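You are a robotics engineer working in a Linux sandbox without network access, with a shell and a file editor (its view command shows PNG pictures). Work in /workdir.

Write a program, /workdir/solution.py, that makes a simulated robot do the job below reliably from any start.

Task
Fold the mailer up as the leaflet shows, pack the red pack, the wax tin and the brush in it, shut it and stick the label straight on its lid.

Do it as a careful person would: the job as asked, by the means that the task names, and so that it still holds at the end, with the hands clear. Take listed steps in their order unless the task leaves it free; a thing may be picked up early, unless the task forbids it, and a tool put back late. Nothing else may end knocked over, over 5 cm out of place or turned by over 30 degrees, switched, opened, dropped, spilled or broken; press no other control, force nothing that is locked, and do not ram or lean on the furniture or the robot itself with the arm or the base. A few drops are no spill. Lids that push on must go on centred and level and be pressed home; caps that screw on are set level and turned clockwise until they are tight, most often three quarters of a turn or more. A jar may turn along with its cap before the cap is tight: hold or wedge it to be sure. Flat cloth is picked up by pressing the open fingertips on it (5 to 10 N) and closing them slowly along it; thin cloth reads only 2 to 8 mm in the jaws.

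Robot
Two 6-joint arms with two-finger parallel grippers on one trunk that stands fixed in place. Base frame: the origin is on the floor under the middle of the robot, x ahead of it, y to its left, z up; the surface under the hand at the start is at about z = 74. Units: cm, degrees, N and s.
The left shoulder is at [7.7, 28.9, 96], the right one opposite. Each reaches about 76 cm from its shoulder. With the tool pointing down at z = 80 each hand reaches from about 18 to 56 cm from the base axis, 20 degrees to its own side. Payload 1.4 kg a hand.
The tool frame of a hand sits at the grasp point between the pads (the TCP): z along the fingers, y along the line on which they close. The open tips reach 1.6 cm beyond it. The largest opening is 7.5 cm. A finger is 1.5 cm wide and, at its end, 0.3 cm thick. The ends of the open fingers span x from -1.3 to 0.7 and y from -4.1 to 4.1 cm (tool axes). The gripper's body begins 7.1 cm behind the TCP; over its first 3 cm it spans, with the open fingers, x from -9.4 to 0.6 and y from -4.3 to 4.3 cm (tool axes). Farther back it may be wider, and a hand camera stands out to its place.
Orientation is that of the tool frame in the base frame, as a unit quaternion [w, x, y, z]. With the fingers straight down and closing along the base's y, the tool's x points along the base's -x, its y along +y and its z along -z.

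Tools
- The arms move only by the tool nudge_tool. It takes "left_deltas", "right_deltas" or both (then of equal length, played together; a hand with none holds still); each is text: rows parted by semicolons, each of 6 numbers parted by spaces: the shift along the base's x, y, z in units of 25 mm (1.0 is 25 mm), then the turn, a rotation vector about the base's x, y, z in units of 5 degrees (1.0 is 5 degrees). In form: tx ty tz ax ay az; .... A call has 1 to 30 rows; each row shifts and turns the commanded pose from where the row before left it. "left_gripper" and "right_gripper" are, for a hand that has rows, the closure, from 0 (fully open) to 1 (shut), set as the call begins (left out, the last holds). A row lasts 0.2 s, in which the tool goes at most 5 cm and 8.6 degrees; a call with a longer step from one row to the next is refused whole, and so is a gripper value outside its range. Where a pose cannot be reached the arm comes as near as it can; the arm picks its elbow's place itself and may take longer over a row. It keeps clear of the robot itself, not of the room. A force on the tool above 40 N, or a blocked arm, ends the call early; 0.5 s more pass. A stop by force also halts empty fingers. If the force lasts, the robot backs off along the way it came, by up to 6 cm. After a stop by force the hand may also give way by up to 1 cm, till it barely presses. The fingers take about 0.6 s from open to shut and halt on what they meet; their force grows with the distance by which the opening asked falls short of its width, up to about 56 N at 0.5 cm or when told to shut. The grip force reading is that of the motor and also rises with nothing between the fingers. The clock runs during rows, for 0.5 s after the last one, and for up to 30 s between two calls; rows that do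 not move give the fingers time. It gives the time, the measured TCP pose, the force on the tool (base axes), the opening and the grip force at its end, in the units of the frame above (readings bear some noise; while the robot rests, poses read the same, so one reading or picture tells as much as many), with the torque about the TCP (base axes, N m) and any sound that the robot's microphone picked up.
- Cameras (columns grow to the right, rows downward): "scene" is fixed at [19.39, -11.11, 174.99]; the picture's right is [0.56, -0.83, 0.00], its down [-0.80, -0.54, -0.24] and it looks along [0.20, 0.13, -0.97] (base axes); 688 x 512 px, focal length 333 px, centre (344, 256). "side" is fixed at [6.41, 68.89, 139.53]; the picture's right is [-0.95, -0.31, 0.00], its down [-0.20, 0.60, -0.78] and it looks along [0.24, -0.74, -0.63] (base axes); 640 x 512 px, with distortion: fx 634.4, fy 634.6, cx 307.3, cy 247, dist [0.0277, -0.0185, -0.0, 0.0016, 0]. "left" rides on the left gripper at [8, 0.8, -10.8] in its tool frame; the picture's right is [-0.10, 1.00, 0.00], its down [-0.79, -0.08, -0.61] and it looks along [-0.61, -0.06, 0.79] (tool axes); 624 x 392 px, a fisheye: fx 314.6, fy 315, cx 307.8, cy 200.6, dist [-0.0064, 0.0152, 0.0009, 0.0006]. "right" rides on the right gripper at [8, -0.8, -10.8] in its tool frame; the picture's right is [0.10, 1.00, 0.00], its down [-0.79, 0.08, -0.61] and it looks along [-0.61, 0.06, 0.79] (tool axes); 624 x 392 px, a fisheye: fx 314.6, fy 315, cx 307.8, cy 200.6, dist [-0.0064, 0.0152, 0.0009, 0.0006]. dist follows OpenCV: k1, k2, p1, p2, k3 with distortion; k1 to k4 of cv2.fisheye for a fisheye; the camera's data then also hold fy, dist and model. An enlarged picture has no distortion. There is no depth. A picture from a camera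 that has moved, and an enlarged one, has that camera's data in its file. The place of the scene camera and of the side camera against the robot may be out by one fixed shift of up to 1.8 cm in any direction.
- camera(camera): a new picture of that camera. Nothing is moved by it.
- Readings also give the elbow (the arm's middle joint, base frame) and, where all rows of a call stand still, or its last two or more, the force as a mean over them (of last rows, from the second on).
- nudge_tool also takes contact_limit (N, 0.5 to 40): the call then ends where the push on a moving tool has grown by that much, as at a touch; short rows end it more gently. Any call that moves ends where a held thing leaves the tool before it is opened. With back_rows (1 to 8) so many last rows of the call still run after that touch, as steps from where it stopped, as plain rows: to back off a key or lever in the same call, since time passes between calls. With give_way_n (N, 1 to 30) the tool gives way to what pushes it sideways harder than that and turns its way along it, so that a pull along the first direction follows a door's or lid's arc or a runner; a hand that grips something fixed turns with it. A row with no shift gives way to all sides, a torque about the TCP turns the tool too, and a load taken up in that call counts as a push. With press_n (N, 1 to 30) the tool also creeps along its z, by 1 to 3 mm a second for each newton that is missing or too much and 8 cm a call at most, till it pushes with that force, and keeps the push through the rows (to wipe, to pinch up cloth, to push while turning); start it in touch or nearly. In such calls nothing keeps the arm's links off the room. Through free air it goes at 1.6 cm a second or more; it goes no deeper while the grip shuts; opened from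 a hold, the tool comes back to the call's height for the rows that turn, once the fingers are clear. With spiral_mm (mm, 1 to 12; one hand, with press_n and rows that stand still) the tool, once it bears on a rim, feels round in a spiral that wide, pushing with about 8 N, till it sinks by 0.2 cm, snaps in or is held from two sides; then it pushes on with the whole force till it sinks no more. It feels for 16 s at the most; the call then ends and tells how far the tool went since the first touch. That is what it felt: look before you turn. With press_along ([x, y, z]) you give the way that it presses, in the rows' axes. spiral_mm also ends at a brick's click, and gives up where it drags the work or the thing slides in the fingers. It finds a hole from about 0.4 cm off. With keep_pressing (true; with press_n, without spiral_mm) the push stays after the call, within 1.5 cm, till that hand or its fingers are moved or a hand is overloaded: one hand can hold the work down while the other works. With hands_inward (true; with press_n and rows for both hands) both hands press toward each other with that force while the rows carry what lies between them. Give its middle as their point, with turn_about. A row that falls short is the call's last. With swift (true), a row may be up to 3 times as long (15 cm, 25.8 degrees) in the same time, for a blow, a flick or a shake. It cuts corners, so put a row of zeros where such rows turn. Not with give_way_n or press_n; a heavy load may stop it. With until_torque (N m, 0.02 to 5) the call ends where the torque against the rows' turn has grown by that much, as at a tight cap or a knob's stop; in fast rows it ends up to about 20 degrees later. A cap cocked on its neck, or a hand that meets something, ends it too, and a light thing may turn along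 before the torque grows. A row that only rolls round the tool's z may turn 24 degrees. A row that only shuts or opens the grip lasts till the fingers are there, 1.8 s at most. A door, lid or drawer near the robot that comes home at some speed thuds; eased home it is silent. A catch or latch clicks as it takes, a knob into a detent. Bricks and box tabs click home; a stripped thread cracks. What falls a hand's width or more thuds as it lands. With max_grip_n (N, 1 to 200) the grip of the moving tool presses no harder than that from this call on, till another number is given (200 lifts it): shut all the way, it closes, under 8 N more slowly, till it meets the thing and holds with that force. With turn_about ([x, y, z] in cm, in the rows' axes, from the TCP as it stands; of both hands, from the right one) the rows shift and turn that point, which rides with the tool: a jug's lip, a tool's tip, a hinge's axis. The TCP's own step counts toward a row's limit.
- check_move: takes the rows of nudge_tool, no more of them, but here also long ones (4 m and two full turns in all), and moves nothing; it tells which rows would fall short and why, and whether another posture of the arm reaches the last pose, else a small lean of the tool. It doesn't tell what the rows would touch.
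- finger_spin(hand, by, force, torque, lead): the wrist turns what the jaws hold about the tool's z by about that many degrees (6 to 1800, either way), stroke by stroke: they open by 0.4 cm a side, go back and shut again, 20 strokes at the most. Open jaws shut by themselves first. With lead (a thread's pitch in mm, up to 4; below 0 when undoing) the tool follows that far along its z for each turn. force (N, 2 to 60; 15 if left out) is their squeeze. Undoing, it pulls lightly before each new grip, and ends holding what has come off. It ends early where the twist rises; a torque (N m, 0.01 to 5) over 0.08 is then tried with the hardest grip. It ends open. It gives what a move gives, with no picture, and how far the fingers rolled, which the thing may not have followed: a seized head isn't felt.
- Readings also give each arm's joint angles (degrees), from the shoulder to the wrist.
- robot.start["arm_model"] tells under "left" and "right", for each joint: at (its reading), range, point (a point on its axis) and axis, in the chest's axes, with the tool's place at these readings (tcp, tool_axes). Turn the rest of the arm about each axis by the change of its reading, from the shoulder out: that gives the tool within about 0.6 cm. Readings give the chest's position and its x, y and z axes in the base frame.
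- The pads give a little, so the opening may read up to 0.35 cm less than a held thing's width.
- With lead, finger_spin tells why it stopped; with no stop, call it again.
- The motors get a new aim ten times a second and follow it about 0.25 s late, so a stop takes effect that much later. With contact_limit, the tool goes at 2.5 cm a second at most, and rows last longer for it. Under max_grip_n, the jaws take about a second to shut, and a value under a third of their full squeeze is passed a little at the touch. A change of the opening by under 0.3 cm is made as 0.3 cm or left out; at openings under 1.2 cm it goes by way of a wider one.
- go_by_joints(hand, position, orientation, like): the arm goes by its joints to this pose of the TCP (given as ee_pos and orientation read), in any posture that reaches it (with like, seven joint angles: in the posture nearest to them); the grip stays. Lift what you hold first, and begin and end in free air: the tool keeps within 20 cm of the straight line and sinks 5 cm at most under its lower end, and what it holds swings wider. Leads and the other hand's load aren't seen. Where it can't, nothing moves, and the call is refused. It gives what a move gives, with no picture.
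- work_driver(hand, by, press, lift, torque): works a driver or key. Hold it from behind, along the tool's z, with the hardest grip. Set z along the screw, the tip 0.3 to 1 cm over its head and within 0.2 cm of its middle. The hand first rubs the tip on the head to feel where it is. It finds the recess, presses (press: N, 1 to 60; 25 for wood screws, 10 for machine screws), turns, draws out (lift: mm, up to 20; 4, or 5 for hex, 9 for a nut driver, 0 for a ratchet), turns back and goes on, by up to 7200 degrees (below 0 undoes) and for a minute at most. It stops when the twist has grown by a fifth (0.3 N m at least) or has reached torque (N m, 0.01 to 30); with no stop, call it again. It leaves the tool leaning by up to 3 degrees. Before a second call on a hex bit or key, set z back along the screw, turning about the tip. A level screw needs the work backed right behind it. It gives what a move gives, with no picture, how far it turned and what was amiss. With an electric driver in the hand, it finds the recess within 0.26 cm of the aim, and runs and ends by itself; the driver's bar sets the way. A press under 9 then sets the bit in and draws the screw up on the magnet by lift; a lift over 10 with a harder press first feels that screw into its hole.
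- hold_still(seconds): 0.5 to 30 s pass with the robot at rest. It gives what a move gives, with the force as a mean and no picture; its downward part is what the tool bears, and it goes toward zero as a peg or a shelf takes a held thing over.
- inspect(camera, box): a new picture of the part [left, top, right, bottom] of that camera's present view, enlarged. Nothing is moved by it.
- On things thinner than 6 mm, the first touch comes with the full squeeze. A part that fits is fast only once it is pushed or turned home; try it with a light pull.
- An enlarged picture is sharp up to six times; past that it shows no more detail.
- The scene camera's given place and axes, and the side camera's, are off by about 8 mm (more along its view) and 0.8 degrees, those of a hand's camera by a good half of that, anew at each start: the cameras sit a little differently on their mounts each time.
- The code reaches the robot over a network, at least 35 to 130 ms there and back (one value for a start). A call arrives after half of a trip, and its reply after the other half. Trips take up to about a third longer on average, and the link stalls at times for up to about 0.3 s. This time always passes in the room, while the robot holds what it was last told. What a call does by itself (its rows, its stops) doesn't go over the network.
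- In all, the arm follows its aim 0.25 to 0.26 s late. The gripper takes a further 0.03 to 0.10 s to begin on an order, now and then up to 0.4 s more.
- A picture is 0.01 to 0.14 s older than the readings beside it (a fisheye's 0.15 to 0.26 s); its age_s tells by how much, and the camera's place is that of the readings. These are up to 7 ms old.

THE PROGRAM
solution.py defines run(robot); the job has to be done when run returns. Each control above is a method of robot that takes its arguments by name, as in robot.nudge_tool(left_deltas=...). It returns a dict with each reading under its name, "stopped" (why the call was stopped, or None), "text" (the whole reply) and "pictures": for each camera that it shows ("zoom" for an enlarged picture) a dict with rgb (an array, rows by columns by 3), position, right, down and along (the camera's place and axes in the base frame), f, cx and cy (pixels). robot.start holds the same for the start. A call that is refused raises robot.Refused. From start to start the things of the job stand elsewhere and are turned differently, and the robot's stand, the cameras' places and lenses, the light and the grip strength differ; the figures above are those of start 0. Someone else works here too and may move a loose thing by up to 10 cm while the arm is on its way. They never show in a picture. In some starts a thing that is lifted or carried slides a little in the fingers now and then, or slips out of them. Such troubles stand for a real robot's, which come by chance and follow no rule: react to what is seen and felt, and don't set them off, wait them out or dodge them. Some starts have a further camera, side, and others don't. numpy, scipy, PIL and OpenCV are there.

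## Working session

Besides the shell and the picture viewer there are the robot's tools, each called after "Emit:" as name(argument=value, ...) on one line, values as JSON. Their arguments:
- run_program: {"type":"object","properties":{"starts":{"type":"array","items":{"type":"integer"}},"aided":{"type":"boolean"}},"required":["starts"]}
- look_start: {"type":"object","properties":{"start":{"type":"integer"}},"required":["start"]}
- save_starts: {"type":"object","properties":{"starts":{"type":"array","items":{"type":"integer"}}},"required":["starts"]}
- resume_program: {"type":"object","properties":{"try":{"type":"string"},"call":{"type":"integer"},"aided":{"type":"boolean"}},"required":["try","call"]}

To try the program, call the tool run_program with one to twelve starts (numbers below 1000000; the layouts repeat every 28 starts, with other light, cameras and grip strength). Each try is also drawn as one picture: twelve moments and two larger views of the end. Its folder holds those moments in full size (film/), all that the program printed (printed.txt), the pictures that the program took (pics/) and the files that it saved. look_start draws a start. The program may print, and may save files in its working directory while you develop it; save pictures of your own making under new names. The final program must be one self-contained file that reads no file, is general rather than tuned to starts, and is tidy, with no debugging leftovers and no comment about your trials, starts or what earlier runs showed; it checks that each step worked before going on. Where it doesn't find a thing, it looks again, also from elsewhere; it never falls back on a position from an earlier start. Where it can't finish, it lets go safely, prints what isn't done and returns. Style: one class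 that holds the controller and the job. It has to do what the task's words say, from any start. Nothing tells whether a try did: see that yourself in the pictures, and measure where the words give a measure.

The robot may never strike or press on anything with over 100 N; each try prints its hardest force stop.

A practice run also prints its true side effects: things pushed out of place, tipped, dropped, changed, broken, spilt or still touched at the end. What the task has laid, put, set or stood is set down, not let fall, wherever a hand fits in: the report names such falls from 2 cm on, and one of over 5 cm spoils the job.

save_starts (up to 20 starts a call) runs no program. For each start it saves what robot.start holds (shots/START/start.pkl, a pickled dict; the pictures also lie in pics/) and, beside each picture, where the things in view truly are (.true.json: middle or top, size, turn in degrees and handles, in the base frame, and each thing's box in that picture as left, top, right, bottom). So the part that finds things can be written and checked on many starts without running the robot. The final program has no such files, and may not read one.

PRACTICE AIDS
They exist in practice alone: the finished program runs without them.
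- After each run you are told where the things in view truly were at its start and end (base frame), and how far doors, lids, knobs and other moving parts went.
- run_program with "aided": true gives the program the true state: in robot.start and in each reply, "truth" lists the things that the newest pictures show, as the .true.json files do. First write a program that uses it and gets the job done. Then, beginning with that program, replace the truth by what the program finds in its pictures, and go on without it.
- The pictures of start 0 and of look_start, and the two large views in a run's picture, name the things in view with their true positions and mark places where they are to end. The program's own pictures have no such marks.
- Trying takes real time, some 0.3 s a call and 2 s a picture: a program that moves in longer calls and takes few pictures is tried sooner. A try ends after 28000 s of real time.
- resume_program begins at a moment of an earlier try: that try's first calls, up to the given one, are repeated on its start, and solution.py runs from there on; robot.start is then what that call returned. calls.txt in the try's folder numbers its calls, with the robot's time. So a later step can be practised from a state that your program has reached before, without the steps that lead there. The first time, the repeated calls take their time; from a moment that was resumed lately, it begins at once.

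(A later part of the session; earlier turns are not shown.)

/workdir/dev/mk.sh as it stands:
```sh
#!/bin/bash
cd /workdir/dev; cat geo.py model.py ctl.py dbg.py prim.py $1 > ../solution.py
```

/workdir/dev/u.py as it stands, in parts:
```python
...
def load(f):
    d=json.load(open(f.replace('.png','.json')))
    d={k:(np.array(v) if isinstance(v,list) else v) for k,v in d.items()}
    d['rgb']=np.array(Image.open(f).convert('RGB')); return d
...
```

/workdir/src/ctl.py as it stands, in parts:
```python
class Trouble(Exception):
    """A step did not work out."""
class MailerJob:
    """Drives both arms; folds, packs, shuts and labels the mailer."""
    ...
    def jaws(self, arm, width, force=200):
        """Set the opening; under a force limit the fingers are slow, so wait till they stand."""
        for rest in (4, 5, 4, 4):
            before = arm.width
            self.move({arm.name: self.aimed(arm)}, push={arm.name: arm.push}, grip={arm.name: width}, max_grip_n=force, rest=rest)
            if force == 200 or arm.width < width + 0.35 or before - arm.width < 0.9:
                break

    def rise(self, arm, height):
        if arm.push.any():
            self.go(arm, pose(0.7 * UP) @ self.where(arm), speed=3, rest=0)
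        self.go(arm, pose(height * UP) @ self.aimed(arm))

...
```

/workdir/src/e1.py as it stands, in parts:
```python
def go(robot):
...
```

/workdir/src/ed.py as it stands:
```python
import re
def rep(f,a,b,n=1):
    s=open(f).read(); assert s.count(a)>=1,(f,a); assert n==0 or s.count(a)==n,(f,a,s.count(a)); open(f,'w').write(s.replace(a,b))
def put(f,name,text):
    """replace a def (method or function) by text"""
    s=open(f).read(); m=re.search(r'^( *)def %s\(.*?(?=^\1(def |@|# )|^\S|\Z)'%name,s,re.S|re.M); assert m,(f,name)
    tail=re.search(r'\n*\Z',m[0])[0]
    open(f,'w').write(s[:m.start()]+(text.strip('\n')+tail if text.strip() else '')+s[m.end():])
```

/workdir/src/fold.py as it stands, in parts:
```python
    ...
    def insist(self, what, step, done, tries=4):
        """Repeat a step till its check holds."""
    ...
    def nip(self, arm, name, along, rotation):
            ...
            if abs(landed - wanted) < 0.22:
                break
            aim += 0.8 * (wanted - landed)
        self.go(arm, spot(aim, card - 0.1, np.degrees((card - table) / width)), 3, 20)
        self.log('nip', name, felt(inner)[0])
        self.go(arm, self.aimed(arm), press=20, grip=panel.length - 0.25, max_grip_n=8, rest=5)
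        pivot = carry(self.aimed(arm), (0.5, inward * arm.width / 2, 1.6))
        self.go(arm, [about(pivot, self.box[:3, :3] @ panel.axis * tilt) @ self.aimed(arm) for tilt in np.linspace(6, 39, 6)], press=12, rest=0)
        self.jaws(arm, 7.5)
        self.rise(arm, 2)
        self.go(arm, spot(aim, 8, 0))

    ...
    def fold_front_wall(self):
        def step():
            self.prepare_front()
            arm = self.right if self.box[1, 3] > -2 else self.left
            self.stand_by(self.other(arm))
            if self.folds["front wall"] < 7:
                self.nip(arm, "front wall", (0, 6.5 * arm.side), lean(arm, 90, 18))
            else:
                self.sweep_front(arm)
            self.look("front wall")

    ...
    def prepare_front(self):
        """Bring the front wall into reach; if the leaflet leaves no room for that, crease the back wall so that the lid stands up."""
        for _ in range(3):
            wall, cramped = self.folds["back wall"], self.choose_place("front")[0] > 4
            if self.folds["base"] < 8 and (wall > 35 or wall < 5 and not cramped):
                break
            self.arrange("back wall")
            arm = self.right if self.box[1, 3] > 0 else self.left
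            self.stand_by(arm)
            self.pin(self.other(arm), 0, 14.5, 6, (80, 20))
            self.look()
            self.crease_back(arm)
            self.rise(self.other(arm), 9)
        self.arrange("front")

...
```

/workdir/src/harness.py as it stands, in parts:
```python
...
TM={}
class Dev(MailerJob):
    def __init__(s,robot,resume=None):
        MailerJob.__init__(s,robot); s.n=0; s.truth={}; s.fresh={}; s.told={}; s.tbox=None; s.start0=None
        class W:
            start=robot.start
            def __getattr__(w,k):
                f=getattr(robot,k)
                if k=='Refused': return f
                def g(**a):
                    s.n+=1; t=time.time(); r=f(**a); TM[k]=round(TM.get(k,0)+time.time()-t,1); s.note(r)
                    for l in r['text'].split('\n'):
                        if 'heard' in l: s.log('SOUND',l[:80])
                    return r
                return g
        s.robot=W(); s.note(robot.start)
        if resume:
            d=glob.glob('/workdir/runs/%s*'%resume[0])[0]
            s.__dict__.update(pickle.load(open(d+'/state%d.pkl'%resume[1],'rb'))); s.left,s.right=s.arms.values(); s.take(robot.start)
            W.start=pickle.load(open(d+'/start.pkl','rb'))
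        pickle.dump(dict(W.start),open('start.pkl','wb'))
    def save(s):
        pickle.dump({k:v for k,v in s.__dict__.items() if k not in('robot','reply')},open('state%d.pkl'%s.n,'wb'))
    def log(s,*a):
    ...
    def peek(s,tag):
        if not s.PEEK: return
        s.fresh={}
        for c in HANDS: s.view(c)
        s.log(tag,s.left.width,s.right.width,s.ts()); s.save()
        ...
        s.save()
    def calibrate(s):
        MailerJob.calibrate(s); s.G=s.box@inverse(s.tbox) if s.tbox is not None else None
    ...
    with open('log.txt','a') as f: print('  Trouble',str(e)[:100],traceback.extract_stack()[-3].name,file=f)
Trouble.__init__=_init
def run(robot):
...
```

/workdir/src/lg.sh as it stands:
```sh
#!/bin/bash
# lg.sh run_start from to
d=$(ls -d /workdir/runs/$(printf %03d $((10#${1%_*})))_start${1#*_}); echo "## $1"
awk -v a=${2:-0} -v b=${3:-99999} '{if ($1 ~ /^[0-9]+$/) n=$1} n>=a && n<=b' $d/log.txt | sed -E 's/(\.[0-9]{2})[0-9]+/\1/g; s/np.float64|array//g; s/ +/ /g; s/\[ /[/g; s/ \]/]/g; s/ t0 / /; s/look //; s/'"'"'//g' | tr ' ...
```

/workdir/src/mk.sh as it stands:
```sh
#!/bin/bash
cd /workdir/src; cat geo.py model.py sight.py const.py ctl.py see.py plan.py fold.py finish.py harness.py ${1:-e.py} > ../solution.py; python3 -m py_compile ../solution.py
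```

Emit:
run_program(starts=[3,6,8,14,19,20], aided=true)

```text
start 3: the program ran to its end; ended at 411 s after 217 calls; force stops 0; side effects: none; picture: runs/099_start3/film.png
truly, at the start (base frame, cm): mailer middle [42.1, 8.6, 74.2], turned -94.0 degrees; red pack middle [34.1, -25.9, 74.8], turned -70.0 degrees; mailer inside top [42.5, 8.6, 74.3], turned -94.0 degrees; wax tin middle [60.7, -16.7, 74.8], turned -27.0 degrees; brush middle [45.8, -23.2, 74.9], turned 109.0 degrees; label middle [43.4, 37.8, 81.5], turned -65.0 degrees; mailer front wall middle [33.3, 9.3, 74.2], turned to 0.0 degrees (shut 90.0, open 0.0); mailer left front ear middle [34.3, 21.2, 74.2], turned to -0.0 degrees (shut 90.0, open 0.0); mailer right inner wall middle [40.6, -11.2, 74.2], turned to 0.0 degrees (shut 90.0, open 0.0); mailer right front ear middle [32.5, -2.7, 74.2], turned to -0.0 degrees (shut 90.0, open 0.0); mailer right wall top middle [40.8, -7.8, 74.2], turned to 0.0 degrees (shut 90.0, open 0.0); mailer right outer wall middle [41.1, -4.3, 74.2], turned to -0.0 degrees (shut 90.0, open 0.0); mailer left outer wall middle [43.1, 21.6, 74.2], turned to -0.0 degrees (shut 90.0, open 0.0); mailer left wall top middle [43.3, 25.1, 74.2], turned to 0.0 degrees (shut 90.0, open 0.0); mailer left inner wall middle [43.6, 28.5, 74.2], turned to 0.0 degrees (shut 90.0, open 0.0); mailer right back ear middle [49.8, -4.0, 74.1], turned to 0.0 degrees (shut 90.0, open 0.0)
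truly, at the end (base frame, cm): mailer middle [40.4, 4.3, 74.2], turned -91.0 degrees; red pack middle [51.1, -42.2, 74.8], turned -106.0 degrees; mailer inside top [40.8, 4.3, 74.3], turned -91.0 degrees; wax tin middle [60.7, -16.7, 74.8], turned -27.0 degrees; brush middle [52.9, -30.5, 74.9], turned 89.0 degrees; label middle [43.4, 37.8, 81.5], turned -65.0 degrees; mailer right front ear middle [31.4, -7.5, 74.4], turned to 0.0 degrees (shut 90.0, open 0.0); mailer front wall middle [31.6, 4.5, 74.4], turned to 3.8 degrees (shut 90.0, open 0.0); mailer right outer wall middle [40.1, -8.7, 74.2], turned to 0.0 degrees (shut 90.0, open 0.0); mailer right wall top middle [40.0, -12.2, 74.2], turned to 0.2 degrees (shut 90.0, open 0.0); mailer right inner wall middle [39.9, -15.6, 74.2], turned to -0.0 degrees (shut 90.0, open 0.0); mailer right back ear middle [48.8, -5.2, 76.7], turned to 93.8 degrees (shut 90.0, open 0.0); mailer left inner wall middle [40.9, 24.2, 74.2], turned to -0.0 degrees (shut 90.0, open 0.0); mailer left wall top middle [40.8, 20.8, 74.2], turned to 0.2 degrees (shut 90.0, open 0.0); mailer left outer wall middle [40.7, 17.3, 74.2], turned to 0.0 degrees (shut 90.0, open 0.0); mailer left front ear middle [32.1, 16.5, 74.4], turned to 0.0 degrees (shut 90.0, open 0.0)
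truly, parts that move: mailer front wall turns from 90 (shut) to 0 (open) degrees: 0 at the start, 0 to 3.8 on the way, 3.8 at the end; mailer left front ear turns from 90 (shut) to 0 (open) degrees: -0 at the start, -0 to -0 on the way, 0 at the end; mailer right inner wall turns from 90 (shut) to 0 (open) degrees: 0 at the start, 0 to 0 on the way, -0 at the end; mailer right front ear turns from 90 (shut) to 0 (open) degrees: -0 at the start, -0 to -0 on the way, 0 at the end; mailer right wall top turns from 90 (shut) to 0 (open) degrees: 0 at the start, 0 to 0.3 on the way, 0.2 at the end; mailer right outer wall turns from 90 (shut) to 0 (open) degrees: -0 at the start, -0 to -0 on the way, 0 at the end; mailer left outer wall turns from 90 (shut) to 0 (open) degrees: -0 at the start, -0 to -0 on the way, 0 at the end; mailer left wall top turns from 90 (shut) to 0 (open) degrees: 0 at the start, 0 to 0.2 on the way, 0.2 at the end
FAILED AttributeError("Can't get local object 'go.<locals>.<lambda>'") [('go', 1886), ('fold_front_wall', 1387), ('<lambda>', 1885), ('insist', 1203), ('step', 1385), ('look', 1866), ('save', 1835)]
{'nudge_tool': 563.3, 'camera': 52.6, 'inspect': 8.0} 44

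start 6: the program ran to its end; ended at 376 s after 192 calls; force stops 0; side effects: none; picture: runs/099_start6/film.png
truly, at the start (base frame, cm): mailer middle [43.1, 3.5, 74.1], turned -115.0 degrees; red pack middle [37.4, -36.6, 74.8], turned -68.0 degrees; mailer inside top [43.4, 3.3, 74.3], turned -115.0 degrees; wax tin middle [61.2, -28.1, 74.8], turned -71.0 degrees; brush middle [52.3, -29.5, 74.9], turned -58.0 degrees; label middle [54.4, 32.4, 81.5], turned -73.0 degrees; mailer front wall middle [35.1, 7.2, 74.1], turned to 0.0 degrees (shut 90.0, open 0.0); mailer right inner wall middle [34.7, -14.6, 74.1], turned to 0.0 degrees (shut 90.0, open 0.0); mailer left front ear middle [40.2, 18.0, 74.1], turned to -0.0 degrees (shut 90.0, open 0.0); mailer right wall top middle [36.2, -11.5, 74.1], turned to 0.0 degrees (shut 90.0, open 0.0); mailer right front ear middle [30.2, -3.8, 74.1], turned to -0.0 degrees (shut 90.0, open 0.0); mailer right outer wall middle [37.6, -8.3, 74.1], turned to -0.0 degrees (shut 90.0, open 0.0); mailer left outer wall middle [48.5, 15.3, 74.1], turned to -0.0 degrees (shut 90.0, open 0.0); mailer right back ear middle [45.9, -11.0, 74.1], turned to 0.0 degrees (shut 90.0, open 0.0); mailer left wall top middle [50.0, 18.4, 74.1], turned to 0.0 degrees (shut 90.0, open 0.0); mailer back wall middle [51.1, -0.2, 74.1], turned to -0.0 degrees (shut 90.0, open 0.0)
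truly, at the end (base frame, cm): mailer middle [44.0, 2.8, 74.2], turned -93.0 degrees; red pack middle [37.4, -36.6, 74.8], turned -68.0 degrees; mailer inside top [44.4, 2.8, 74.3], turned -93.0 degrees; wax tin middle [61.2, -28.1, 74.8], turned -71.0 degrees; brush middle [52.3, -29.5, 74.9], turned -58.0 degrees; label middle [54.4, 32.4, 81.5], turned -73.0 degrees; mailer right front ear middle [34.9, -8.8, 74.6], turned to 0.0 degrees (shut 90.0, open 0.0); mailer front wall middle [35.3, 3.2, 74.6], turned to 8.3 degrees (shut 90.0, open 0.0); mailer right outer wall middle [43.4, -10.2, 74.2], turned to 0.0 degrees (shut 90.0, open 0.0); mailer right wall top middle [43.3, -13.7, 74.2], turned to 0.2 degrees (shut 90.0, open 0.0); mailer right inner wall middle [43.1, -17.1, 74.2], turned to 0.0 degrees (shut 90.0, open 0.0); mailer right back ear middle [52.3, -7.0, 76.7], turned to 92.3 degrees (shut 90.0, open 0.0); mailer left inner wall middle [44.9, 22.7, 74.2], turned to -0.0 degrees (shut 90.0, open 0.0); mailer left wall top middle [44.8, 19.3, 74.2], turned to 0.2 degrees (shut 90.0, open 0.0); mailer left outer wall middle [44.6, 15.8, 74.2], turned to 0.0 degrees (shut 90.0, open 0.0); mailer left front ear middle [36.0, 15.2, 74.6], turned to 0.0 degrees (shut 90.0, open 0.0)
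truly, parts that move: mailer front wall turns from 90 (shut) to 0 (open) degrees: 0 at the start, 0 to 8.3 on the way, 8.3 at the end; mailer right inner wall turns from 90 (shut) to 0 (open) degrees: 0 at the start, 0 to 0 on the way, 0 at the end; mailer left front ear turns from 90 (shut) to 0 (open) degrees: -0 at the start, -0 to -0 on the way, 0 at the end; mailer right wall top turns from 90 (shut) to 0 (open) degrees: 0 at the start, 0 to 0.2 on the way, 0.2 at the end; mailer right front ear turns from 90 (shut) to 0 (open) degrees: -0 at the start, -0 to -0 on the way, 0 at the end; mailer right outer wall turns from 90 (shut) to 0 (open) degrees: -0 at the start, -0 to -0 on the way, 0 at the end; mailer left outer wall turns from 90 (shut) to 0 (open) degrees: -0 at the start, -0 to -0 on the way, 0 at the end; mailer right back ear turns from 90 (shut) to 0 (open) degrees: 0 at the start, 0 to 168.7 on the way, 92.3 at the end
FAILED AttributeError("Can't get local object 'go.<locals>.<lambda>'") [('go', 1886), ('fold_front_wall', 1387), ('<lambda>', 1885), ('insist', 1203), ('step', 1385), ('look', 1866), ('save', 1835)]
{'nudge_tool': 511.4, 'camera': 53.4, 'inspect': 8.1} 38

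start 8: the program ran to its end; ended at 531 s after 291 calls; force stops 0; side effects: none; picture: runs/099_start8/film.png
truly, at the start (base frame, cm): mailer middle [31.3, -2.1, 74.1], turned -85.0 degrees; red pack middle [41.9, -36.7, 74.8], turned -30.0 degrees; mailer inside top [31.7, -2.1, 74.3], turned -85.0 degrees; wax tin middle [25.7, -36.4, 74.8], turned -136.0 degrees; brush middle [49.5, -27.4, 74.9], turned 27.0 degrees; label middle [33.0, 30.7, 81.5], turned -91.0 degrees; mailer left outer wall middle [30.3, 10.8, 74.1], turned to -0.0 degrees (shut 90.0, open 0.0); mailer left front ear middle [21.7, 9.1, 74.1], turned to -0.0 degrees (shut 90.0, open 0.0); mailer front wall middle [22.6, -2.8, 74.1], turned to 0.0 degrees (shut 90.0, open 0.0); mailer left wall top middle [30.0, 14.3, 74.1], turned to 0.0 degrees (shut 90.0, open 0.0); mailer left back ear middle [39.0, 10.5, 74.1], turned to 0.0 degrees (shut 90.0, open 0.0); mailer left inner wall middle [29.7, 17.7, 74.1], turned to 0.0 degrees (shut 90.0, open 0.0); mailer back wall middle [40.1, -1.4, 74.1], turned to -0.0 degrees (shut 90.0, open 0.0); mailer right front ear middle [23.6, -14.8, 74.1], turned to -0.0 degrees (shut 90.0, open 0.0); mailer right outer wall middle [32.3, -15.1, 74.1], turned to -0.0 degrees (shut 90.0, open 0.0); mailer left lid wing middle [47.9, 10.3, 74.1], turned to 0.0 degrees (shut 90.0, open 0.0)
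truly, at the end (base frame, cm): mailer middle [39.6, -6.7, 74.1], turned -87.0 degrees; red pack middle [52.4, -36.8, 74.8], turned -99.0 degrees; mailer inside top [40.0, -6.7, 74.3], turned -87.0 degrees; wax tin middle [25.7, -36.4, 74.8], turned -136.0 degrees; brush middle [51.2, -27.4, 74.9], turned 10.0 degrees; label middle [33.0, 30.7, 81.5], turned -91.0 degrees; mailer left wall top middle [38.7, 9.7, 74.2], turned to 0.0 degrees (shut 90.0, open 0.0); mailer right outer wall middle [40.4, -19.7, 74.1], turned to 0.0 degrees (shut 90.0, open 0.0); mailer right wall top middle [40.5, -23.2, 74.2], turned to 0.3 degrees (shut 90.0, open 0.0); mailer left outer wall middle [38.9, 6.3, 74.2], turned to 0.0 degrees (shut 90.0, open 0.0); mailer left inner wall middle [38.5, 13.2, 74.2], turned to 0.1 degrees (shut 90.0, open 0.0); mailer left back ear middle [46.1, 3.2, 77.8], turned to 88.6 degrees (shut 90.0, open 0.0); mailer right back ear middle [47.1, -15.7, 77.8], turned to 92.5 degrees (shut 90.0, open 0.0); mailer right inner wall middle [40.7, -26.6, 74.2], turned to -0.0 degrees (shut 90.0, open 0.0); mailer right front ear middle [31.6, -19.2, 74.2], turned to 1.1 degrees (shut 90.0, open 0.0); mailer left front ear middle [30.3, 4.8, 74.2], turned to 0.0 degrees (shut 90.0, open 0.0)
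truly, parts that move: mailer left outer wall turns from 90 (shut) to 0 (open) degrees: -0 at the start, -0 to -0 on the way, 0 at the end; mailer left front ear turns from 90 (shut) to 0 (open) degrees: -0 at the start, -0 to -0 on the way, 0 at the end; mailer front wall turns from 90 (shut) to 0 (open) degrees: 0 at the start, 0 to 0 on the way, 0 at the end; mailer left wall top turns from 90 (shut) to 0 (open) degrees: 0 at the start, 0 to 0.2 on the way, 0 at the end; mailer left back ear turns from 90 (shut) to 0 (open) degrees: 0 at the start, -0.1 to 170.1 on the way, 88.6 at the end; mailer left inner wall turns from 90 (shut) to 0 (open) degrees: 0 at the start, 0 to 0.1 on the way, 0.1 at the end; mailer back wall turns from 90 (shut) to 0 (open) degrees: -0 at the start, -0 to 77.9 on the way, 32.7 at the end; mailer right front ear turns from 90 (shut) to 0 (open) degrees: -0 at the start, -0 to 1.4 on the way, 1.1 at the end
FAILED AttributeError("Can't get local object 'go.<locals>.<lambda>'") [('go', 1886), ('fold_front_wall', 1387), ('<lambda>', 1885), ('insist', 1203), ('step', 1378), ('prepare_front', 1565), ('arrange', 1579), ('slide', 1257), ('look', 1866), ('save', 1835)]
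{'nudge_tool': 791.7, 'camera': 79.3, 'inspect': 12.9} 54

start 14: the program ran to its end; ended at 601 s after 329 calls; force stops 0; side effects: none; picture: runs/099_start14/film.png
truly, at the start (base frame, cm): mailer middle [27.2, 16.4, 74.1], turned -111.0 degrees; red pack middle [52.1, -19.0, 74.8], turned 16.0 degrees; mailer inside top [27.6, 16.3, 74.3], turned -111.0 degrees; wax tin middle [34.4, -13.0, 74.8], turned -175.0 degrees; brush middle [42.8, -9.8, 74.9], turned -169.0 degrees; label middle [32.1, 49.1, 81.5], turned -57.0 degrees; mailer right back ear middle [31.1, 2.2, 74.1], turned to 0.0 degrees (shut 90.0, open 0.0); mailer right lid wing middle [39.7, 0.0, 74.1], turned to 0.0 degrees (shut 90.0, open 0.0); mailer right inner wall middle [20.2, -2.2, 74.1], turned to 0.0 degrees (shut 90.0, open 0.0); mailer right wall top middle [21.4, 1.0, 74.1], turned to 0.0 degrees (shut 90.0, open 0.0); mailer right outer wall middle [22.7, 4.3, 74.1], turned to -0.0 degrees (shut 90.0, open 0.0); mailer back wall middle [35.5, 13.3, 74.1], turned to -0.0 degrees (shut 90.0, open 0.0); mailer front wall middle [19.0, 19.5, 74.1], turned to 0.0 degrees (shut 90.0, open 0.0); mailer left outer wall middle [31.8, 28.6, 74.1], turned to -0.0 degrees (shut 90.0, open 0.0); mailer left back ear middle [39.5, 24.6, 74.1], turned to 0.0 degrees (shut 90.0, open 0.0); mailer left front ear middle [23.3, 30.7, 74.1], turned to -0.0 degrees (shut 90.0, open 0.0)
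truly, at the end (base frame, cm): mailer middle [39.2, 3.2, 74.2], turned -91.0 degrees; red pack middle [52.1, -19.0, 74.8], turned 16.0 degrees; mailer inside top [39.6, 3.1, 74.3], turned -91.0 degrees; wax tin middle [52.6, -35.9, 74.8], turned 105.0 degrees; brush middle [62.8, -36.3, 74.9], turned 83.0 degrees; label middle [32.1, 49.1, 81.5], turned -57.0 degrees; mailer left outer wall middle [39.3, 16.2, 74.1], turned to -0.0 degrees (shut 90.0, open 0.0); mailer left back ear middle [45.9, 12.4, 77.9], turned to 94.4 degrees (shut 90.0, open 0.0); mailer right wall top middle [39.0, -13.3, 74.2], turned to -0.1 degrees (shut 90.0, open 0.0); mailer right inner wall middle [38.9, -16.8, 74.1], turned to 0.1 degrees (shut 90.0, open 0.0); mailer left wall top middle [39.4, 19.6, 74.2], turned to 0.3 degrees (shut 90.0, open 0.0); mailer right outer wall middle [39.0, -9.8, 74.2], turned to 0.0 degrees (shut 90.0, open 0.0); mailer left front ear middle [30.6, 15.3, 74.2], turned to 1.0 degrees (shut 90.0, open 0.0); mailer right back ear middle [45.7, -6.5, 77.9], turned to 87.7 degrees (shut 90.0, open 0.0); mailer left inner wall middle [39.4, 23.1, 74.2], turned to -0.0 degrees (shut 90.0, open 0.0); mailer right front ear middle [30.4, -8.7, 74.2], turned to 0.1 degrees (shut 90.0, open 0.0)
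truly, parts that move: mailer right back ear turns from 90 (shut) to 0 (open) degrees: 0 at the start, -0.1 to 169.2 on the way, 87.7 at the end; mailer right lid wing turns from 90 (shut) to 0 (open) degrees: 0 at the start, 0 to 0.1 on the way, 0.1 at the end; mailer right inner wall turns from 90 (shut) to 0 (open) degrees: 0 at the start, 0 to 0.1 on the way, 0.1 at the end; mailer right wall top turns from 90 (shut) to 0 (open) degrees: 0 at the start, -0.1 to 0.3 on the way, -0.1 at the end; mailer right outer wall turns from 90 (shut) to 0 (open) degrees: -0 at the start, -0 to -0 on the way, 0 at the end; mailer back wall turns from 90 (shut) to 0 (open) degrees: -0 at the start, -0 to 91.2 on the way, 38.8 at the end; mailer front wall turns from 90 (shut) to 0 (open) degrees: 0 at the start, 0 to 0 on the way, 0 at the end; mailer left outer wall turns from 90 (shut) to 0 (open) degrees: -0 at the start, -0 to 0.1 on the way, -0 at the end
FAILED AttributeError("Can't get local object 'go.<locals>.<lambda>'") [('go', 1886), ('fold_front_wall', 1387), ('<lambda>', 1885), ('insist', 1203), ('step', 1378), ('prepare_front', 1565), ('arrange', 1579), ('slide', 1257), ('look', 1866), ('save', 1835)]
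{'nudge_tool': 880.0, 'camera': 74.7, 'inspect': 14.3} 70

start 19: the program ran to its end; ended at 536 s after 282 calls; force stops 0; side effects: none; picture: runs/099_start19/film.png
truly, at the start (base frame, cm): mailer middle [30.0, 9.5, 74.1], turned -110.0 degrees; red pack middle [18.6, -20.8, 74.8], turned -38.0 degrees; mailer inside top [30.4, 9.4, 74.3], turned -110.0 degrees; wax tin middle [48.4, -14.6, 74.8], turned -97.0 degrees; brush middle [33.6, -24.1, 74.9], turned -30.0 degrees; label middle [26.1, 44.2, 81.5], turned -85.0 degrees; mailer left outer wall middle [34.5, 21.8, 74.1], turned to -0.0 degrees (shut 90.0, open 0.0); mailer left back ear middle [42.3, 17.8, 74.1], turned to 0.0 degrees (shut 90.0, open 0.0); mailer left wall top middle [35.7, 25.0, 74.1], turned to 0.0 degrees (shut 90.0, open 0.0); mailer right wall top middle [24.4, -6.0, 74.1], turned to 0.0 degrees (shut 90.0, open 0.0); mailer left inner wall middle [36.9, 28.2, 74.1], turned to 0.0 degrees (shut 90.0, open 0.0); mailer right inner wall middle [23.2, -9.2, 74.1], turned to 0.0 degrees (shut 90.0, open 0.0); mailer back wall middle [38.3, 6.5, 74.1], turned to -0.0 degrees (shut 90.0, open 0.0); mailer left front ear middle [26.0, 23.8, 74.1], turned to -0.0 degrees (shut 90.0, open 0.0); mailer right outer wall middle [25.6, -2.7, 74.1], turned to -0.0 degrees (shut 90.0, open 0.0); mailer right back ear middle [34.1, -4.7, 74.1], turned to 0.0 degrees (shut 90.0, open 0.0)
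truly, at the end (base frame, cm): mailer middle [39.5, 1.2, 74.2], turned -91.0 degrees; red pack middle [18.6, -20.8, 74.8], turned -38.0 degrees; mailer inside top [39.9, 1.2, 74.3], turned -91.0 degrees; wax tin middle [52.2, -45.9, 74.8], turned -137.0 degrees; brush middle [52.4, -36.0, 74.9], turned -98.0 degrees; label middle [26.1, 44.2, 81.5], turned -85.0 degrees; mailer left wall top middle [39.7, 17.7, 74.2], turned to 0.3 degrees (shut 90.0, open 0.0); mailer left outer wall middle [39.6, 14.2, 74.1], turned to -0.0 degrees (shut 90.0, open 0.0); mailer right wall top middle [39.4, -15.3, 74.2], turned to 0.2 degrees (shut 90.0, open 0.0); mailer right outer wall middle [39.4, -11.8, 74.2], turned to 0.0 degrees (shut 90.0, open 0.0); mailer right inner wall middle [39.3, -18.7, 74.2], turned to -0.0 degrees (shut 90.0, open 0.0); mailer left inner wall middle [39.7, 21.1, 74.2], turned to -0.0 degrees (shut 90.0, open 0.0); mailer left back ear middle [46.2, 10.4, 77.9], turned to 94.4 degrees (shut 90.0, open 0.0); mailer right back ear middle [46.1, -8.5, 77.9], turned to 87.7 degrees (shut 90.0, open 0.0); mailer left front ear middle [31.0, 13.2, 74.2], turned to 0.8 degrees (shut 90.0, open 0.0); mailer right front ear middle [30.7, -10.7, 74.2], turned to 0.0 degrees (shut 90.0, open 0.0)
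truly, parts that move: mailer left outer wall turns from 90 (shut) to 0 (open) degrees: -0 at the start, -0.1 to -0 on the way, -0 at the end; mailer left back ear turns from 90 (shut) to 0 (open) degrees: 0 at the start, 0 to 172 on the way, 94.4 at the end; mailer left wall top turns from 90 (shut) to 0 (open) degrees: 0 at the start, 0 to 0.3 on the way, 0.3 at the end; mailer right wall top turns from 90 (shut) to 0 (open) degrees: 0 at the start, 0 to 0.2 on the way, 0.2 at the end; mailer left inner wall turns from 90 (shut) to 0 (open) degrees: 0 at the start, 0 to 0 on the way, -0 at the end; mailer right inner wall turns from 90 (shut) to 0 (open) degrees: 0 at the start, 0 to 0 on the way, -0 at the end; mailer back wall turns from 90 (shut) to 0 (open) degrees: -0 at the start, -0.1 to 91.1 on the way, 39.2 at the end; mailer left front ear turns from 90 (shut) to 0 (open) degrees: -0 at the start, -0 to 0.9 on the way, 0.8 at the end
FAILED AttributeError("Can't get local object 'go.<locals>.<lambda>'") [('go', 1886), ('fold_front_wall', 1387), ('<lambda>', 1885), ('insist', 1203), ('step', 1378), ('prepare_front', 1565), ('arrange', 1579), ('slide', 1257), ('look', 1866), ('save', 1835)]
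{'nudge_tool': 767.2, 'camera': 72.2, 'inspect': 11.6} 64

start 20: the program ran to its end; ended at 488 s after 247 calls; force stops 0; side effects: none; picture: runs/099_start20/film.png
truly, at the start (base frame, cm): mailer middle [37.8, 13.5, 74.1], turned -96.0 degrees; red pack middle [40.6, -23.8, 74.8], turned 87.0 degrees; mailer inside top [38.2, 13.4, 74.3], turned -96.0 degrees; wax tin middle [25.3, -16.5, 74.8], turned 71.0 degrees; brush middle [52.8, -10.7, 74.9], turned 165.0 degrees; label middle [47.8, 43.6, 81.5], turned -81.0 degrees; mailer right inner wall middle [35.6, -6.3, 74.1], turned to 0.0 degrees (shut 90.0, open 0.0); mailer right wall top middle [36.0, -2.9, 74.1], turned to 0.0 degrees (shut 90.0, open 0.0); mailer right outer wall middle [36.4, 0.5, 74.1], turned to -0.0 degrees (shut 90.0, open 0.0); mailer right front ear middle [27.9, 2.4, 74.1], turned to -0.0 degrees (shut 90.0, open 0.0); mailer right back ear middle [45.1, 0.6, 74.1], turned to 0.0 degrees (shut 90.0, open 0.0); mailer front wall middle [29.0, 14.4, 74.1], turned to 0.0 degrees (shut 90.0, open 0.0); mailer right lid wing middle [54.0, 0.6, 74.1], turned to 0.0 degrees (shut 90.0, open 0.0); mailer left front ear middle [30.4, 26.3, 74.1], turned to -0.0 degrees (shut 90.0, open 0.0); mailer back wall middle [46.5, 12.5, 74.1], turned to -0.0 degrees (shut 90.0, open 0.0); mailer left outer wall middle [39.1, 26.4, 74.1], turned to -0.0 degrees (shut 90.0, open 0.0)
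truly, at the end (base frame, cm): mailer middle [39.9, 4.6, 74.2], turned -90.0 degrees; red pack middle [61.7, -37.0, 74.8], turned 83.0 degrees; mailer inside top [40.3, 4.6, 74.3], turned -90.0 degrees; wax tin middle [51.5, -37.0, 74.8], turned 141.0 degrees; brush middle [53.6, -25.2, 74.9], turned 95.0 degrees; label middle [47.8, 43.6, 81.5], turned -81.0 degrees; mailer right front ear middle [31.3, -7.4, 74.4], turned to 0.0 degrees (shut 90.0, open 0.0); mailer front wall middle [31.2, 4.6, 74.4], turned to 4.8 degrees (shut 90.0, open 0.0); mailer right outer wall middle [39.9, -8.4, 74.2], turned to 0.0 degrees (shut 90.0, open 0.0); mailer right wall top middle [39.9, -11.9, 74.2], turned to 0.2 degrees (shut 90.0, open 0.0); mailer right inner wall middle [39.9, -15.3, 74.2], turned to 0.1 degrees (shut 90.0, open 0.0); mailer right back ear middle [48.6, -4.8, 76.7], turned to 93.7 degrees (shut 90.0, open 0.0); mailer left inner wall middle [40.0, 24.5, 74.2], turned to 0.0 degrees (shut 90.0, open 0.0); mailer left wall top middle [40.0, 21.1, 74.2], turned to 0.2 degrees (shut 90.0, open 0.0); mailer left outer wall middle [40.0, 17.6, 74.2], turned to 0.0 degrees (shut 90.0, open 0.0); mailer left front ear middle [31.3, 16.6, 74.4], turned to 0.0 degrees (shut 90.0, open 0.0)
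truly, parts that move: mailer right inner wall turns from 90 (shut) to 0 (open) degrees: 0 at the start, 0 to 0.1 on the way, 0.1 at the end; mailer right wall top turns from 90 (shut) to 0 (open) degrees: 0 at the start, -0.1 to 0.2 on the way, 0.2 at the end; mailer right outer wall turns from 90 (shut) to 0 (open) degrees: -0 at the start, -0 to 0.1 on the way, 0 at the end; mailer right front ear turns from 90 (shut) to 0 (open) degrees: -0 at the start, -0 to -0 on the way, 0 at the end; mailer right back ear turns from 90 (shut) to 0 (open) degrees: 0 at the start, 0 to 172 on the way, 93.7 at the end; mailer front wall turns from 90 (shut) to 0 (open) degrees: 0 at the start, 0 to 4.8 on the way, 4.8 at the end; mailer right lid wing turns from 90 (shut) to 0 (open) degrees: 0 at the start, 0 to 0.1 on the way, 0.1 at the end; mailer left front ear turns from 90 (shut) to 0 (open) degrees: -0 at the start, -0 to -0 on the way, 0 at the end
FAILED AttributeError("Can't get local object 'go.<locals>.<lambda>'") [('go', 1886), ('fold_front_wall', 1387), ('<lambda>', 1885), ('insist', 1203), ('step', 1385), ('look', 1866), ('save', 1835)]
{'nudge_tool': 675.6, 'camera': 58.3, 'inspect': 7.9} 52
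```

```bash
cd /workdir/src && sed -i "s/if k not in('robot','reply')}/if k not in('robot','reply') and not callable(v)}/" harness.py && for s in 3 6 20 8 14 19; do ./lg.sh 99_$s 86 900 | sed 's/|/\n/g' | grep -v "held\|level" | cut -c1-160 | tr '\n' '|'; echo; done
```

```text
## 99_3|109 slid [32. 0. 0.]|114 [35.5 1.8 1.8] |132 touch -0.75 -0.62 0.22|133 nip left back ear -0.57|142 [35.3 2. 0.8] LBE=15|155 [35.3 2. 0.8] LBE=93|162 touch -0.75 -0.74 0.20|163 nip right back ear -0.76|172 [35.2 1.7 1.8] RBE=11|185 [35.2 1.7 1.8] RBE=94|195 slid [41. 5. 0.]|200 [41.1 4.7 -1.2] |200 READY|207 touch -0.75 -0.54 0.19|208 nip front wall -0.49|217 [41.1 4.6 -1.2] FW=4||
## 99_6|95 slid [32. 0. 0.]|100 [34.5 1.4 -4.8] |106 touch -0.75 -0.68 0.20|107 nip left back ear -0.67|116 [34.3 1.6 -5.8] LBE=14|129 [34.3 1.6 -5.8] LBE=94|135 touch -0.75 -0.74 0.23|136 nip right back ear -0.62|145 [34.1 1.6 -4.8] RBE=10|158 [34.4 1.7 -3.8] RBE=92|168 slid [42. 3. 0.]|173 [43.1 3. -1.8] |173 READY|180 touch -0.75 -0.43 0.16|182 touch -1.00 -0.75 0.16|183 nip front wall -0.59|192 [43.3 2.9 -2.8] FW=8||
## 99_20| Trouble the right hand does not hold what it should carry_item|147 slid [32. 0. 0.]|152 [33.7 2.2 0.1] |158 touch -0.75 -0.58 0.26|159 nip left back ear -0.62|168 [33.5 2.5 -0.9] LBE=14|183 [33.5 2.5 -0.9] LBE=93|189 touch -0.75 -0.72 0.21|190 nip right back ear -0.68|199 [33.2 2.2 0.1] RBE=14|214 [33.2 2.3 1.1] RBE=94|224 slid [41. 4. 0.]|229 [40.7 3.9 -0.9] |229 READY|237 touch -0.75 -0.62 0.21|238 nip front wall -0.54|247 [40.6 3.9 -0.9] FW=5||
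## 99_8|96 slid [30. -7. 0.]|101 [31.4 -5.9 1.1] |123 touch -0.75 -0.75 0.21|124 nip left back ear -0.65|133 [31.2 -5.7 0.1] LBE=14|146 [31.2 -5.7 0.1] LBE=93|152 touch -0.75 -0.67 0.22|153 nip right back ear -0.69|162 [31.1 -5.8 0.1] RBE=12|176 [31.1 -5.7 0.1] RBE=93 RBE?88/93|182 [31.1 -5.7 0.1] |191 top 0.19 0.0 [30.7 -5.6 2.1] BW=49 LBE=87|199 [30.8 -5.6 2.1] BW=17|209 slid [33. -5. 0.]|214 [33. -5. 2.1] |220 [33. -5. 2.1] |227 top 0.19 0.0 [32.5 -4.8 4.1] BW=70|235 [32.6 -4.8 3.1] BW=28|243 [32.6 -4.8 3.1] |249 top 0.19 0.0 [32.2 -4.7 5.1] BW=78|257 [32.3 -4.7 5.1] BW=33|271 slid [39. -8. 10.]|276 [38.4 -7.1 13.1] |276 READY|286 slid [37. -5. 0.]|291 [38.5 -6.3 3.1] ||
## 99_14|122 slid [29. 8. 0.]|127 [29.1 10.2 -1.4] |135 touch -0.75 -0.61 0.20|136 nip left back ear -0.71|145 [29. 10.2 -1.4] LBE=14|158 [29. 10.1 -2.4] LBE=95|164 touch -0.75 -0.42 0.26|166 touch -1.01 -0.79 0.26|167 nip right back ear -0.76|176 [28.7 9.8 -0.4] RBE=14|191 [28.7 9.9 -0.4] RBE=92|201 slid [29. 6. -10.]|206 [30. 7. -6.4] |212 [30. 7. -6.4] |218 top 0.0 0.21 [29.8 7. -6.4] BW=44 RBE=88|226 [29.8 7. -6.4] BW=14|236 slid [32. 7. 0.]|241 [32.1 7.7 -4.4] |247 [32.1 7.7 -4.4] |253 top 0.0 0.21 [31.7 7.6 -5.4] BW=61|261 [31.7 7.6 -5.4] BW=23|273 slid [34. 5. 0.]|278 [34.8 6.2 -1.4] |284 [34.8 6.2 -1.4] |290 top 0.0 0.21 [34.6 6.1 -1.4] BW=91|298 [34.9 6.1 -0.4] BW=39|310 slid [40. 9. 0.]|315 [40.8 9.2 -0.4] |315 READY|324 slid [37. 1. 0.]|329 [38.8 3.3 -0.4] ||
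## 99_19|125 slid [32. 0. 0.]|130 [31.8 3.8 -5.] |138 touch -0.75 -0.80 0.24|139 nip left back ear -0.75|148 [31.8 3.9 -5.] LBE=11|161 [31.8 3.9 -6.] LBE=95|167 touch -0.75 -0.61 0.21|168 nip right back ear -0.56|177 [31.5 3.7 -4.] RBE=14|191 [31.5 3.7 -4.] RBE=94|201 slid [35. 1. 0.]|206 [35.7 2.1 1.] |212 [35.7 2.1 1.] |220 top 0.0 0.22 [35.3 1.9 -1.] BW=66 RBE=88|228 [35.7 1.9 1.] BW=25|236 [35.7 1.9 1.] |242 top 0.0 0.19 [35.1 1.7 -2.] BW=91 RBE=86|250 [35.4 1.7 -1.] BW=39 RBE=88|262 slid [42. 1. 0.]|267 [43.1 1. -1.] |267 READY|277 slid [37. 1. 0.]|282 [39. 1.2 -1.] ||
```

```bash
cd /workdir/src && sed -n 1565p ../solution.py; python3 - <<'E'
import pickle,warnings; warnings.simplefilter('ignore')
for r,ns in(('19',(250,267)),('14',(298,315)),('8',(257,276))):
  for n in ns:
    s=pickle.load(open(f'/workdir/runs/099_start{r}/state{n}.pkl','rb')); print(r,n,{k:round(v) for k,v in s['folds'].items() if abs(v)>2},{k[7:]:t['now'] for k,t in s['truth'].items() if abs(t.get('now',0))>2})
E
./lg.sh 99_20 86 147; grep -n "" ../runs/099_start20/calls.txt | sed -n 88,112p | cut -c1-100
```

```text
            self.arrange("back wall")
19 250 {'back wall': 38, 'left back ear': 93, 'right back ear': 91} {'left back ear': 94.5, 'back wall': 39.3, 'right back ear': 87.7}
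19 267 {'back wall': 35, 'left back ear': 93, 'right back ear': 91} {'left back ear': 94.4, 'back wall': 39.2, 'right back ear': 87.7}
14 298 {'back wall': 37, 'left back ear': 92, 'right back ear': 87} {'right back ear': 87.7, 'back wall': 38.8, 'left back ear': 94.4}
14 315 {'back wall': 35, 'left back ear': 92, 'right back ear': 87} {'right back ear': 87.7, 'back wall': 38.8, 'left back ear': 94.4}
8 257 {'back wall': 30, 'left back ear': 89, 'right back ear': 86} {'left back ear': 87.9, 'back wall': 32.7, 'right back ear': 92.5}
8 276 {'back wall': 28, 'left back ear': 88, 'right back ear': 86} {'left back ear': 88.6, 'back wall': 32.7, 'right back ear': 92.5}
## 99_20
89 held right 0.0| Trouble the right hand does not hold what it should carry_item|99 held right 4.88|106 held right 4.88|114 held right 4.4|119 held right 4.4|129 held right 3.28|133 held right 3.28|147 slid [32. 0. 0.]|
88:88 184.0 s nudge_tool
89:89 188.4 s nudge_tool
90:90 190.3 s nudge_tool
91:91 191.7 s nudge_tool
92:92 193.8 s nudge_tool
93:93 193.9 s camera
94:94 196.0 s nudge_tool
95:95 196.2 s camera
96:96 207.2 s nudge_tool
97:97 209.0 s nudge_tool
98:98 211.8 s nudge_tool
99:99 213.7 s nudge_tool
100:100 215.3 s nudge_tool
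101:101 220.9 s nudge_tool
102:102 222.1 s nudge_tool
103:103 223.3 s nudge_tool
104:104 224.5 s nudge_tool
105:105 226.2 s nudge_tool
106:106 227.6 s nudge_tool
107:107 229.4 s nudge_tool
108:108 230.8 s nudge_tool
109:109 233.7 s nudge_tool
110:110 233.8 s camera
111:111 237.7 s nudge_tool
112:112 239.6 s nudge_tool
```

```bash
cd /workdir/src && python3 - <<'E'
from ed import *
rep('fold.py','(wall > 35 or wall < 5','(wall > 31 or wall < 5')
rep('fold.py','self.folds["front wall"] < 7:','self.folds["front wall"] < 10:')
rep('harness.py','''    def calibrate(s):''','''    def insist(s,w,st,d,tries=4): return MailerJob.insist(s,w,st,d,min(tries,s.MAXT))
    MAXT=5
    def calibrate(s):''')
rep('harness.py','''Trouble.__init__=_init''','''    TM['tr']=TM.get('tr',0)+1
    if TM['tr']>Dev.MAXTR: raise RuntimeError('too many troubles')
Dev.MAXTR=4
Trouble.__init__=_init''')
rep('fold.py','''        self.jaws(arm, 7.5)
        self.rise(arm, 2)
''','''        self.peek('nipped')
        self.jaws(arm, 7.5)
        self.rise(arm, 2)
''')
E
cat > r.sh <<'E'
#!/bin/bash
# r.sh run_start call 'code'
cd /workdir/src; printf "def go(robot):\n    s=Dev(robot,resume=('%03d_start%s',%s)); L,R=s.left,s.right\n    %s\n" $((10#${1%_*})) ${1#*_} $2 "$3" > e2.py; ./mk.sh e2.py
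E
chmod +x r.sh; sed -i "s#glob.glob('/workdir/runs/%s\*'%resume\[0\])\[0\]#'/workdir/runs/'+resume[0]#" harness.py; ./r.sh 99_3 200 's.fold_up()'
```

```text
(no output)
```

Emit:
resume_program(try="099_start3", call=200, aided=true)

```text
start 3: the program ran to its end; ended at 383 s after 0 calls; force stops 0; side effects: none; picture: runs/100_start3/film.png
truly, at the start (base frame, cm): mailer middle [42.1, 8.6, 74.2], turned -94.0 degrees; red pack middle [34.1, -25.9, 74.8], turned -70.0 degrees; mailer inside top [42.5, 8.6, 74.3], turned -94.0 degrees; wax tin middle [60.7, -16.7, 74.8], turned -27.0 degrees; brush middle [45.8, -23.2, 74.9], turned 109.0 degrees; label middle [43.4, 37.8, 81.5], turned -65.0 degrees; mailer front wall middle [33.3, 9.3, 74.2], turned to 0.0 degrees (shut 90.0, open 0.0); mailer left front ear middle [34.3, 21.2, 74.2], turned to -0.0 degrees (shut 90.0, open 0.0); mailer right inner wall middle [40.6, -11.2, 74.2], turned to 0.0 degrees (shut 90.0, open 0.0); mailer right front ear middle [32.5, -2.7, 74.2], turned to -0.0 degrees (shut 90.0, open 0.0); mailer right wall top middle [40.8, -7.8, 74.2], turned to 0.0 degrees (shut 90.0, open 0.0); mailer right outer wall middle [41.1, -4.3, 74.2], turned to -0.0 degrees (shut 90.0, open 0.0); mailer left outer wall middle [43.1, 21.6, 74.2], turned to -0.0 degrees (shut 90.0, open 0.0); mailer left wall top middle [43.3, 25.1, 74.2], turned to 0.0 degrees (shut 90.0, open 0.0); mailer left inner wall middle [43.6, 28.5, 74.2], turned to 0.0 degrees (shut 90.0, open 0.0); mailer right back ear middle [49.8, -4.0, 74.1], turned to 0.0 degrees (shut 90.0, open 0.0)
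truly, at the end (base frame, cm): mailer middle [40.4, 4.4, 74.2], turned -91.0 degrees; red pack middle [51.1, -42.2, 74.8], turned -106.0 degrees; mailer inside top [40.8, 4.4, 74.3], turned -91.0 degrees; wax tin middle [60.7, -16.7, 74.8], turned -27.0 degrees; brush middle [52.9, -30.5, 74.9], turned 89.0 degrees; label middle [43.4, 37.8, 81.5], turned -65.0 degrees; mailer right wall top middle [40.2, -12.1, 74.2], turned to 0.2 degrees (shut 90.0, open 0.0); mailer right outer wall middle [40.3, -8.6, 74.1], turned to -0.0 degrees (shut 90.0, open 0.0); mailer left wall top middle [40.6, 20.9, 74.2], turned to 0.2 degrees (shut 90.0, open 0.0); mailer left outer wall middle [40.6, 17.4, 74.1], turned to -0.0 degrees (shut 90.0, open 0.0); mailer left inner wall middle [40.7, 24.3, 74.2], turned to -0.0 degrees (shut 90.0, open 0.0); mailer right inner wall middle [40.2, -15.5, 74.2], turned to -0.0 degrees (shut 90.0, open 0.0); mailer right back ear middle [49.0, -5.0, 76.7], turned to 93.8 degrees (shut 90.0, open 0.0); mailer left back ear middle [49.2, 13.6, 76.7], turned to 92.8 degrees (shut 90.0, open 0.0); mailer right front ear middle [31.6, -7.5, 74.2], turned to 0.0 degrees (shut 90.0, open 0.0); mailer left front ear middle [31.9, 16.5, 74.2], turned to 0.0 degrees (shut 90.0, open 0.0)
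truly, parts that move: mailer front wall turns from 90 (shut) to 0 (open) degrees: 0 at the start, 0 to 0 on the way, 0 at the end; mailer left front ear turns from 90 (shut) to 0 (open) degrees: -0 at the start, -0 to -0 on the way, 0 at the end; mailer right inner wall turns from 90 (shut) to 0 (open) degrees: 0 at the start, 0 to 0 on the way, -0 at the end; mailer right front ear turns from 90 (shut) to 0 (open) degrees: -0 at the start, -0 to -0 on the way, 0 at the end; mailer right wall top turns from 90 (shut) to 0 (open) degrees: 0 at the start, 0 to 0.3 on the way, 0.2 at the end; mailer right outer wall turns from 90 (shut) to 0 (open) degrees: -0 at the start, -0 to -0 on the way, -0 at the end; mailer left outer wall turns from 90 (shut) to 0 (open) degrees: -0 at the start, -0 to -0 on the way, -0 at the end; mailer left wall top turns from 90 (shut) to 0 (open) degrees: 0 at the start, 0 to 0.2 on the way, 0.2 at the end
FAILED KeyError('left') [('go', 1887), ('__init__', 1817), ('__init__', 679)]
{} 1
```

```bash
cd /workdir/src && ./lg.sh 100_3
```

```text
## 100_3
awk: fatal: cannot open file `/workdir/runs/100_start3/log.txt' for reading: No such file or directory
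```

```bash
cd /workdir/src && python3 - <<'E'
from ed import *
rep('harness.py','MailerJob.__init__(s,robot);','''MailerJob.__init__(s,SimpleNamespace(start=pickle.load(open('/workdir/runs/%s/start.pkl'%resume[0],'rb'))) if resume else robot);''')
E
./r.sh 99_3 200 's.fold_up()'; cd ../tmp; python3 - <<'E'
exec(open('/workdir/solution.py').read())
r=SimpleNamespace(start=pickle.load(open('/workdir/runs/099_start3/start.pkl','rb')))
s=Dev(r,resume=('099_start3',200)); print(s.n)
E
```

```text
200<string>:1832: DeprecationWarning: Pickle, copy, and deepcopy support will be removed from itertools in Python 3.14.
```

Emit:
resume_program(try="099_start3", call=200, aided=true)

```text
start 3: the program ran to its end; ended at 547 s after 110 calls; force stops 0; side effects: none; picture: runs/101_start3/film.png
truly, at the start (base frame, cm): mailer middle [42.1, 8.6, 74.2], turned -94.0 degrees; red pack middle [34.1, -25.9, 74.8], turned -70.0 degrees; mailer inside top [42.5, 8.6, 74.3], turned -94.0 degrees; wax tin middle [60.7, -16.7, 74.8], turned -27.0 degrees; brush middle [45.8, -23.2, 74.9], turned 109.0 degrees; label middle [43.4, 37.8, 81.5], turned -65.0 degrees; mailer front wall middle [33.3, 9.3, 74.2], turned to 0.0 degrees (shut 90.0, open 0.0); mailer left front ear middle [34.3, 21.2, 74.2], turned to -0.0 degrees (shut 90.0, open 0.0); mailer right inner wall middle [40.6, -11.2, 74.2], turned to 0.0 degrees (shut 90.0, open 0.0); mailer right front ear middle [32.5, -2.7, 74.2], turned to -0.0 degrees (shut 90.0, open 0.0); mailer right wall top middle [40.8, -7.8, 74.2], turned to 0.0 degrees (shut 90.0, open 0.0); mailer right outer wall middle [41.1, -4.3, 74.2], turned to -0.0 degrees (shut 90.0, open 0.0); mailer left outer wall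 middle [43.1, 21.6, 74.2], turned to -0.0 degrees (shut 90.0, open 0.0); mailer left wall top middle [43.3, 25.1, 74.2], turned to 0.0 degrees (shut 90.0, open 0.0); mailer left inner wall middle [43.6, 28.5, 74.2], turned to 0.0 degrees (shut 90.0, open 0.0); mailer right back ear middle [49.8, -4.0, 74.1], turned to 0.0 degrees (shut 90.0, open 0.0)
truly, at the end (base frame, cm): mailer middle [41.7, 3.9, 74.2], turned -92.0 degrees; red pack middle [51.1, -42.2, 74.8], turned -106.0 degrees; mailer inside top [42.1, 3.9, 74.3], turned -92.0 degrees; wax tin middle [60.7, -16.7, 74.8], turned -27.0 degrees; brush middle [52.9, -30.5, 74.9], turned 89.0 degrees; label middle [43.4, 37.8, 81.5], turned -65.0 degrees; mailer front wall middle [35.5, 4.2, 77.2], turned to 79.3 degrees (shut 90.0, open 0.0); mailer left front ear middle [35.9, 16.2, 77.1], turned to -0.9 degrees (shut 90.0, open 0.0); mailer left back ear middle [50.7, 13.0, 76.7], turned to 92.7 degrees (shut 90.0, open 0.0); mailer right front ear middle [35.0, -7.8, 77.1], turned to -0.9 degrees (shut 90.0, open 0.0); mailer left outer wall middle [42.2, 16.9, 74.2], turned to 0.0 degrees (shut 90.0, open 0.0); mailer left wall top middle [42.3, 20.4, 74.2], turned to 0.2 degrees (shut 90.0, open 0.0); mailer right outer wall middle [41.2, -9.0, 74.2], turned to 0.0 degrees (shut 90.0, open 0.0); mailer left inner wall middle [42.5, 23.8, 74.2], turned to -0.0 degrees (shut 90.0, open 0.0); mailer right back ear middle [50.0, -5.7, 76.7], turned to 93.7 degrees (shut 90.0, open 0.0); mailer back wall middle [50.5, 3.6, 74.2], turned to -0.0 degrees (shut 90.0, open 0.0)
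truly, parts that move: mailer front wall turns from 90 (shut) to 0 (open) degrees: 0 at the start, 0 to 137.6 on the way, 79.3 at the end; mailer left front ear turns from 90 (shut) to 0 (open) degrees: -0 at the start, -5.9 to -0 on the way, -0.9 at the end; mailer right inner wall turns from 90 (shut) to 0 (open) degrees: 0 at the start, 0 to 0 on the way, -0 at the end; mailer right front ear turns from 90 (shut) to 0 (open) degrees: -0 at the start, -5.9 to 0.2 on the way, -0.9 at the end; mailer right wall top turns from 90 (shut) to 0 (open) degrees: 0 at the start, 0 to 0.2 on the way, 0.2 at the end; mailer right outer wall turns from 90 (shut) to 0 (open) degrees: -0 at the start, -0 to 0.3 on the way, 0 at the end; mailer left outer wall turns from 90 (shut) to 0 (open) degrees: -0 at the start, -0 to 0.1 on the way, 0 at the end; mailer left wall top turns from 90 (shut) to 0 (open) degrees: 0 at the start, 0 to 0.2 on the way, 0.2 at the end
FAILED Trouble('the front wall is not folded') [('go', 1888), ('fold_up', 1585), ('fold_front_wall', 1388), ('insist', 1868), ('insist', 1208)]
{'nudge_tool': 290.6, 'camera': 22.8, 'inspect': 3.0, 'tr': 1} 10
```

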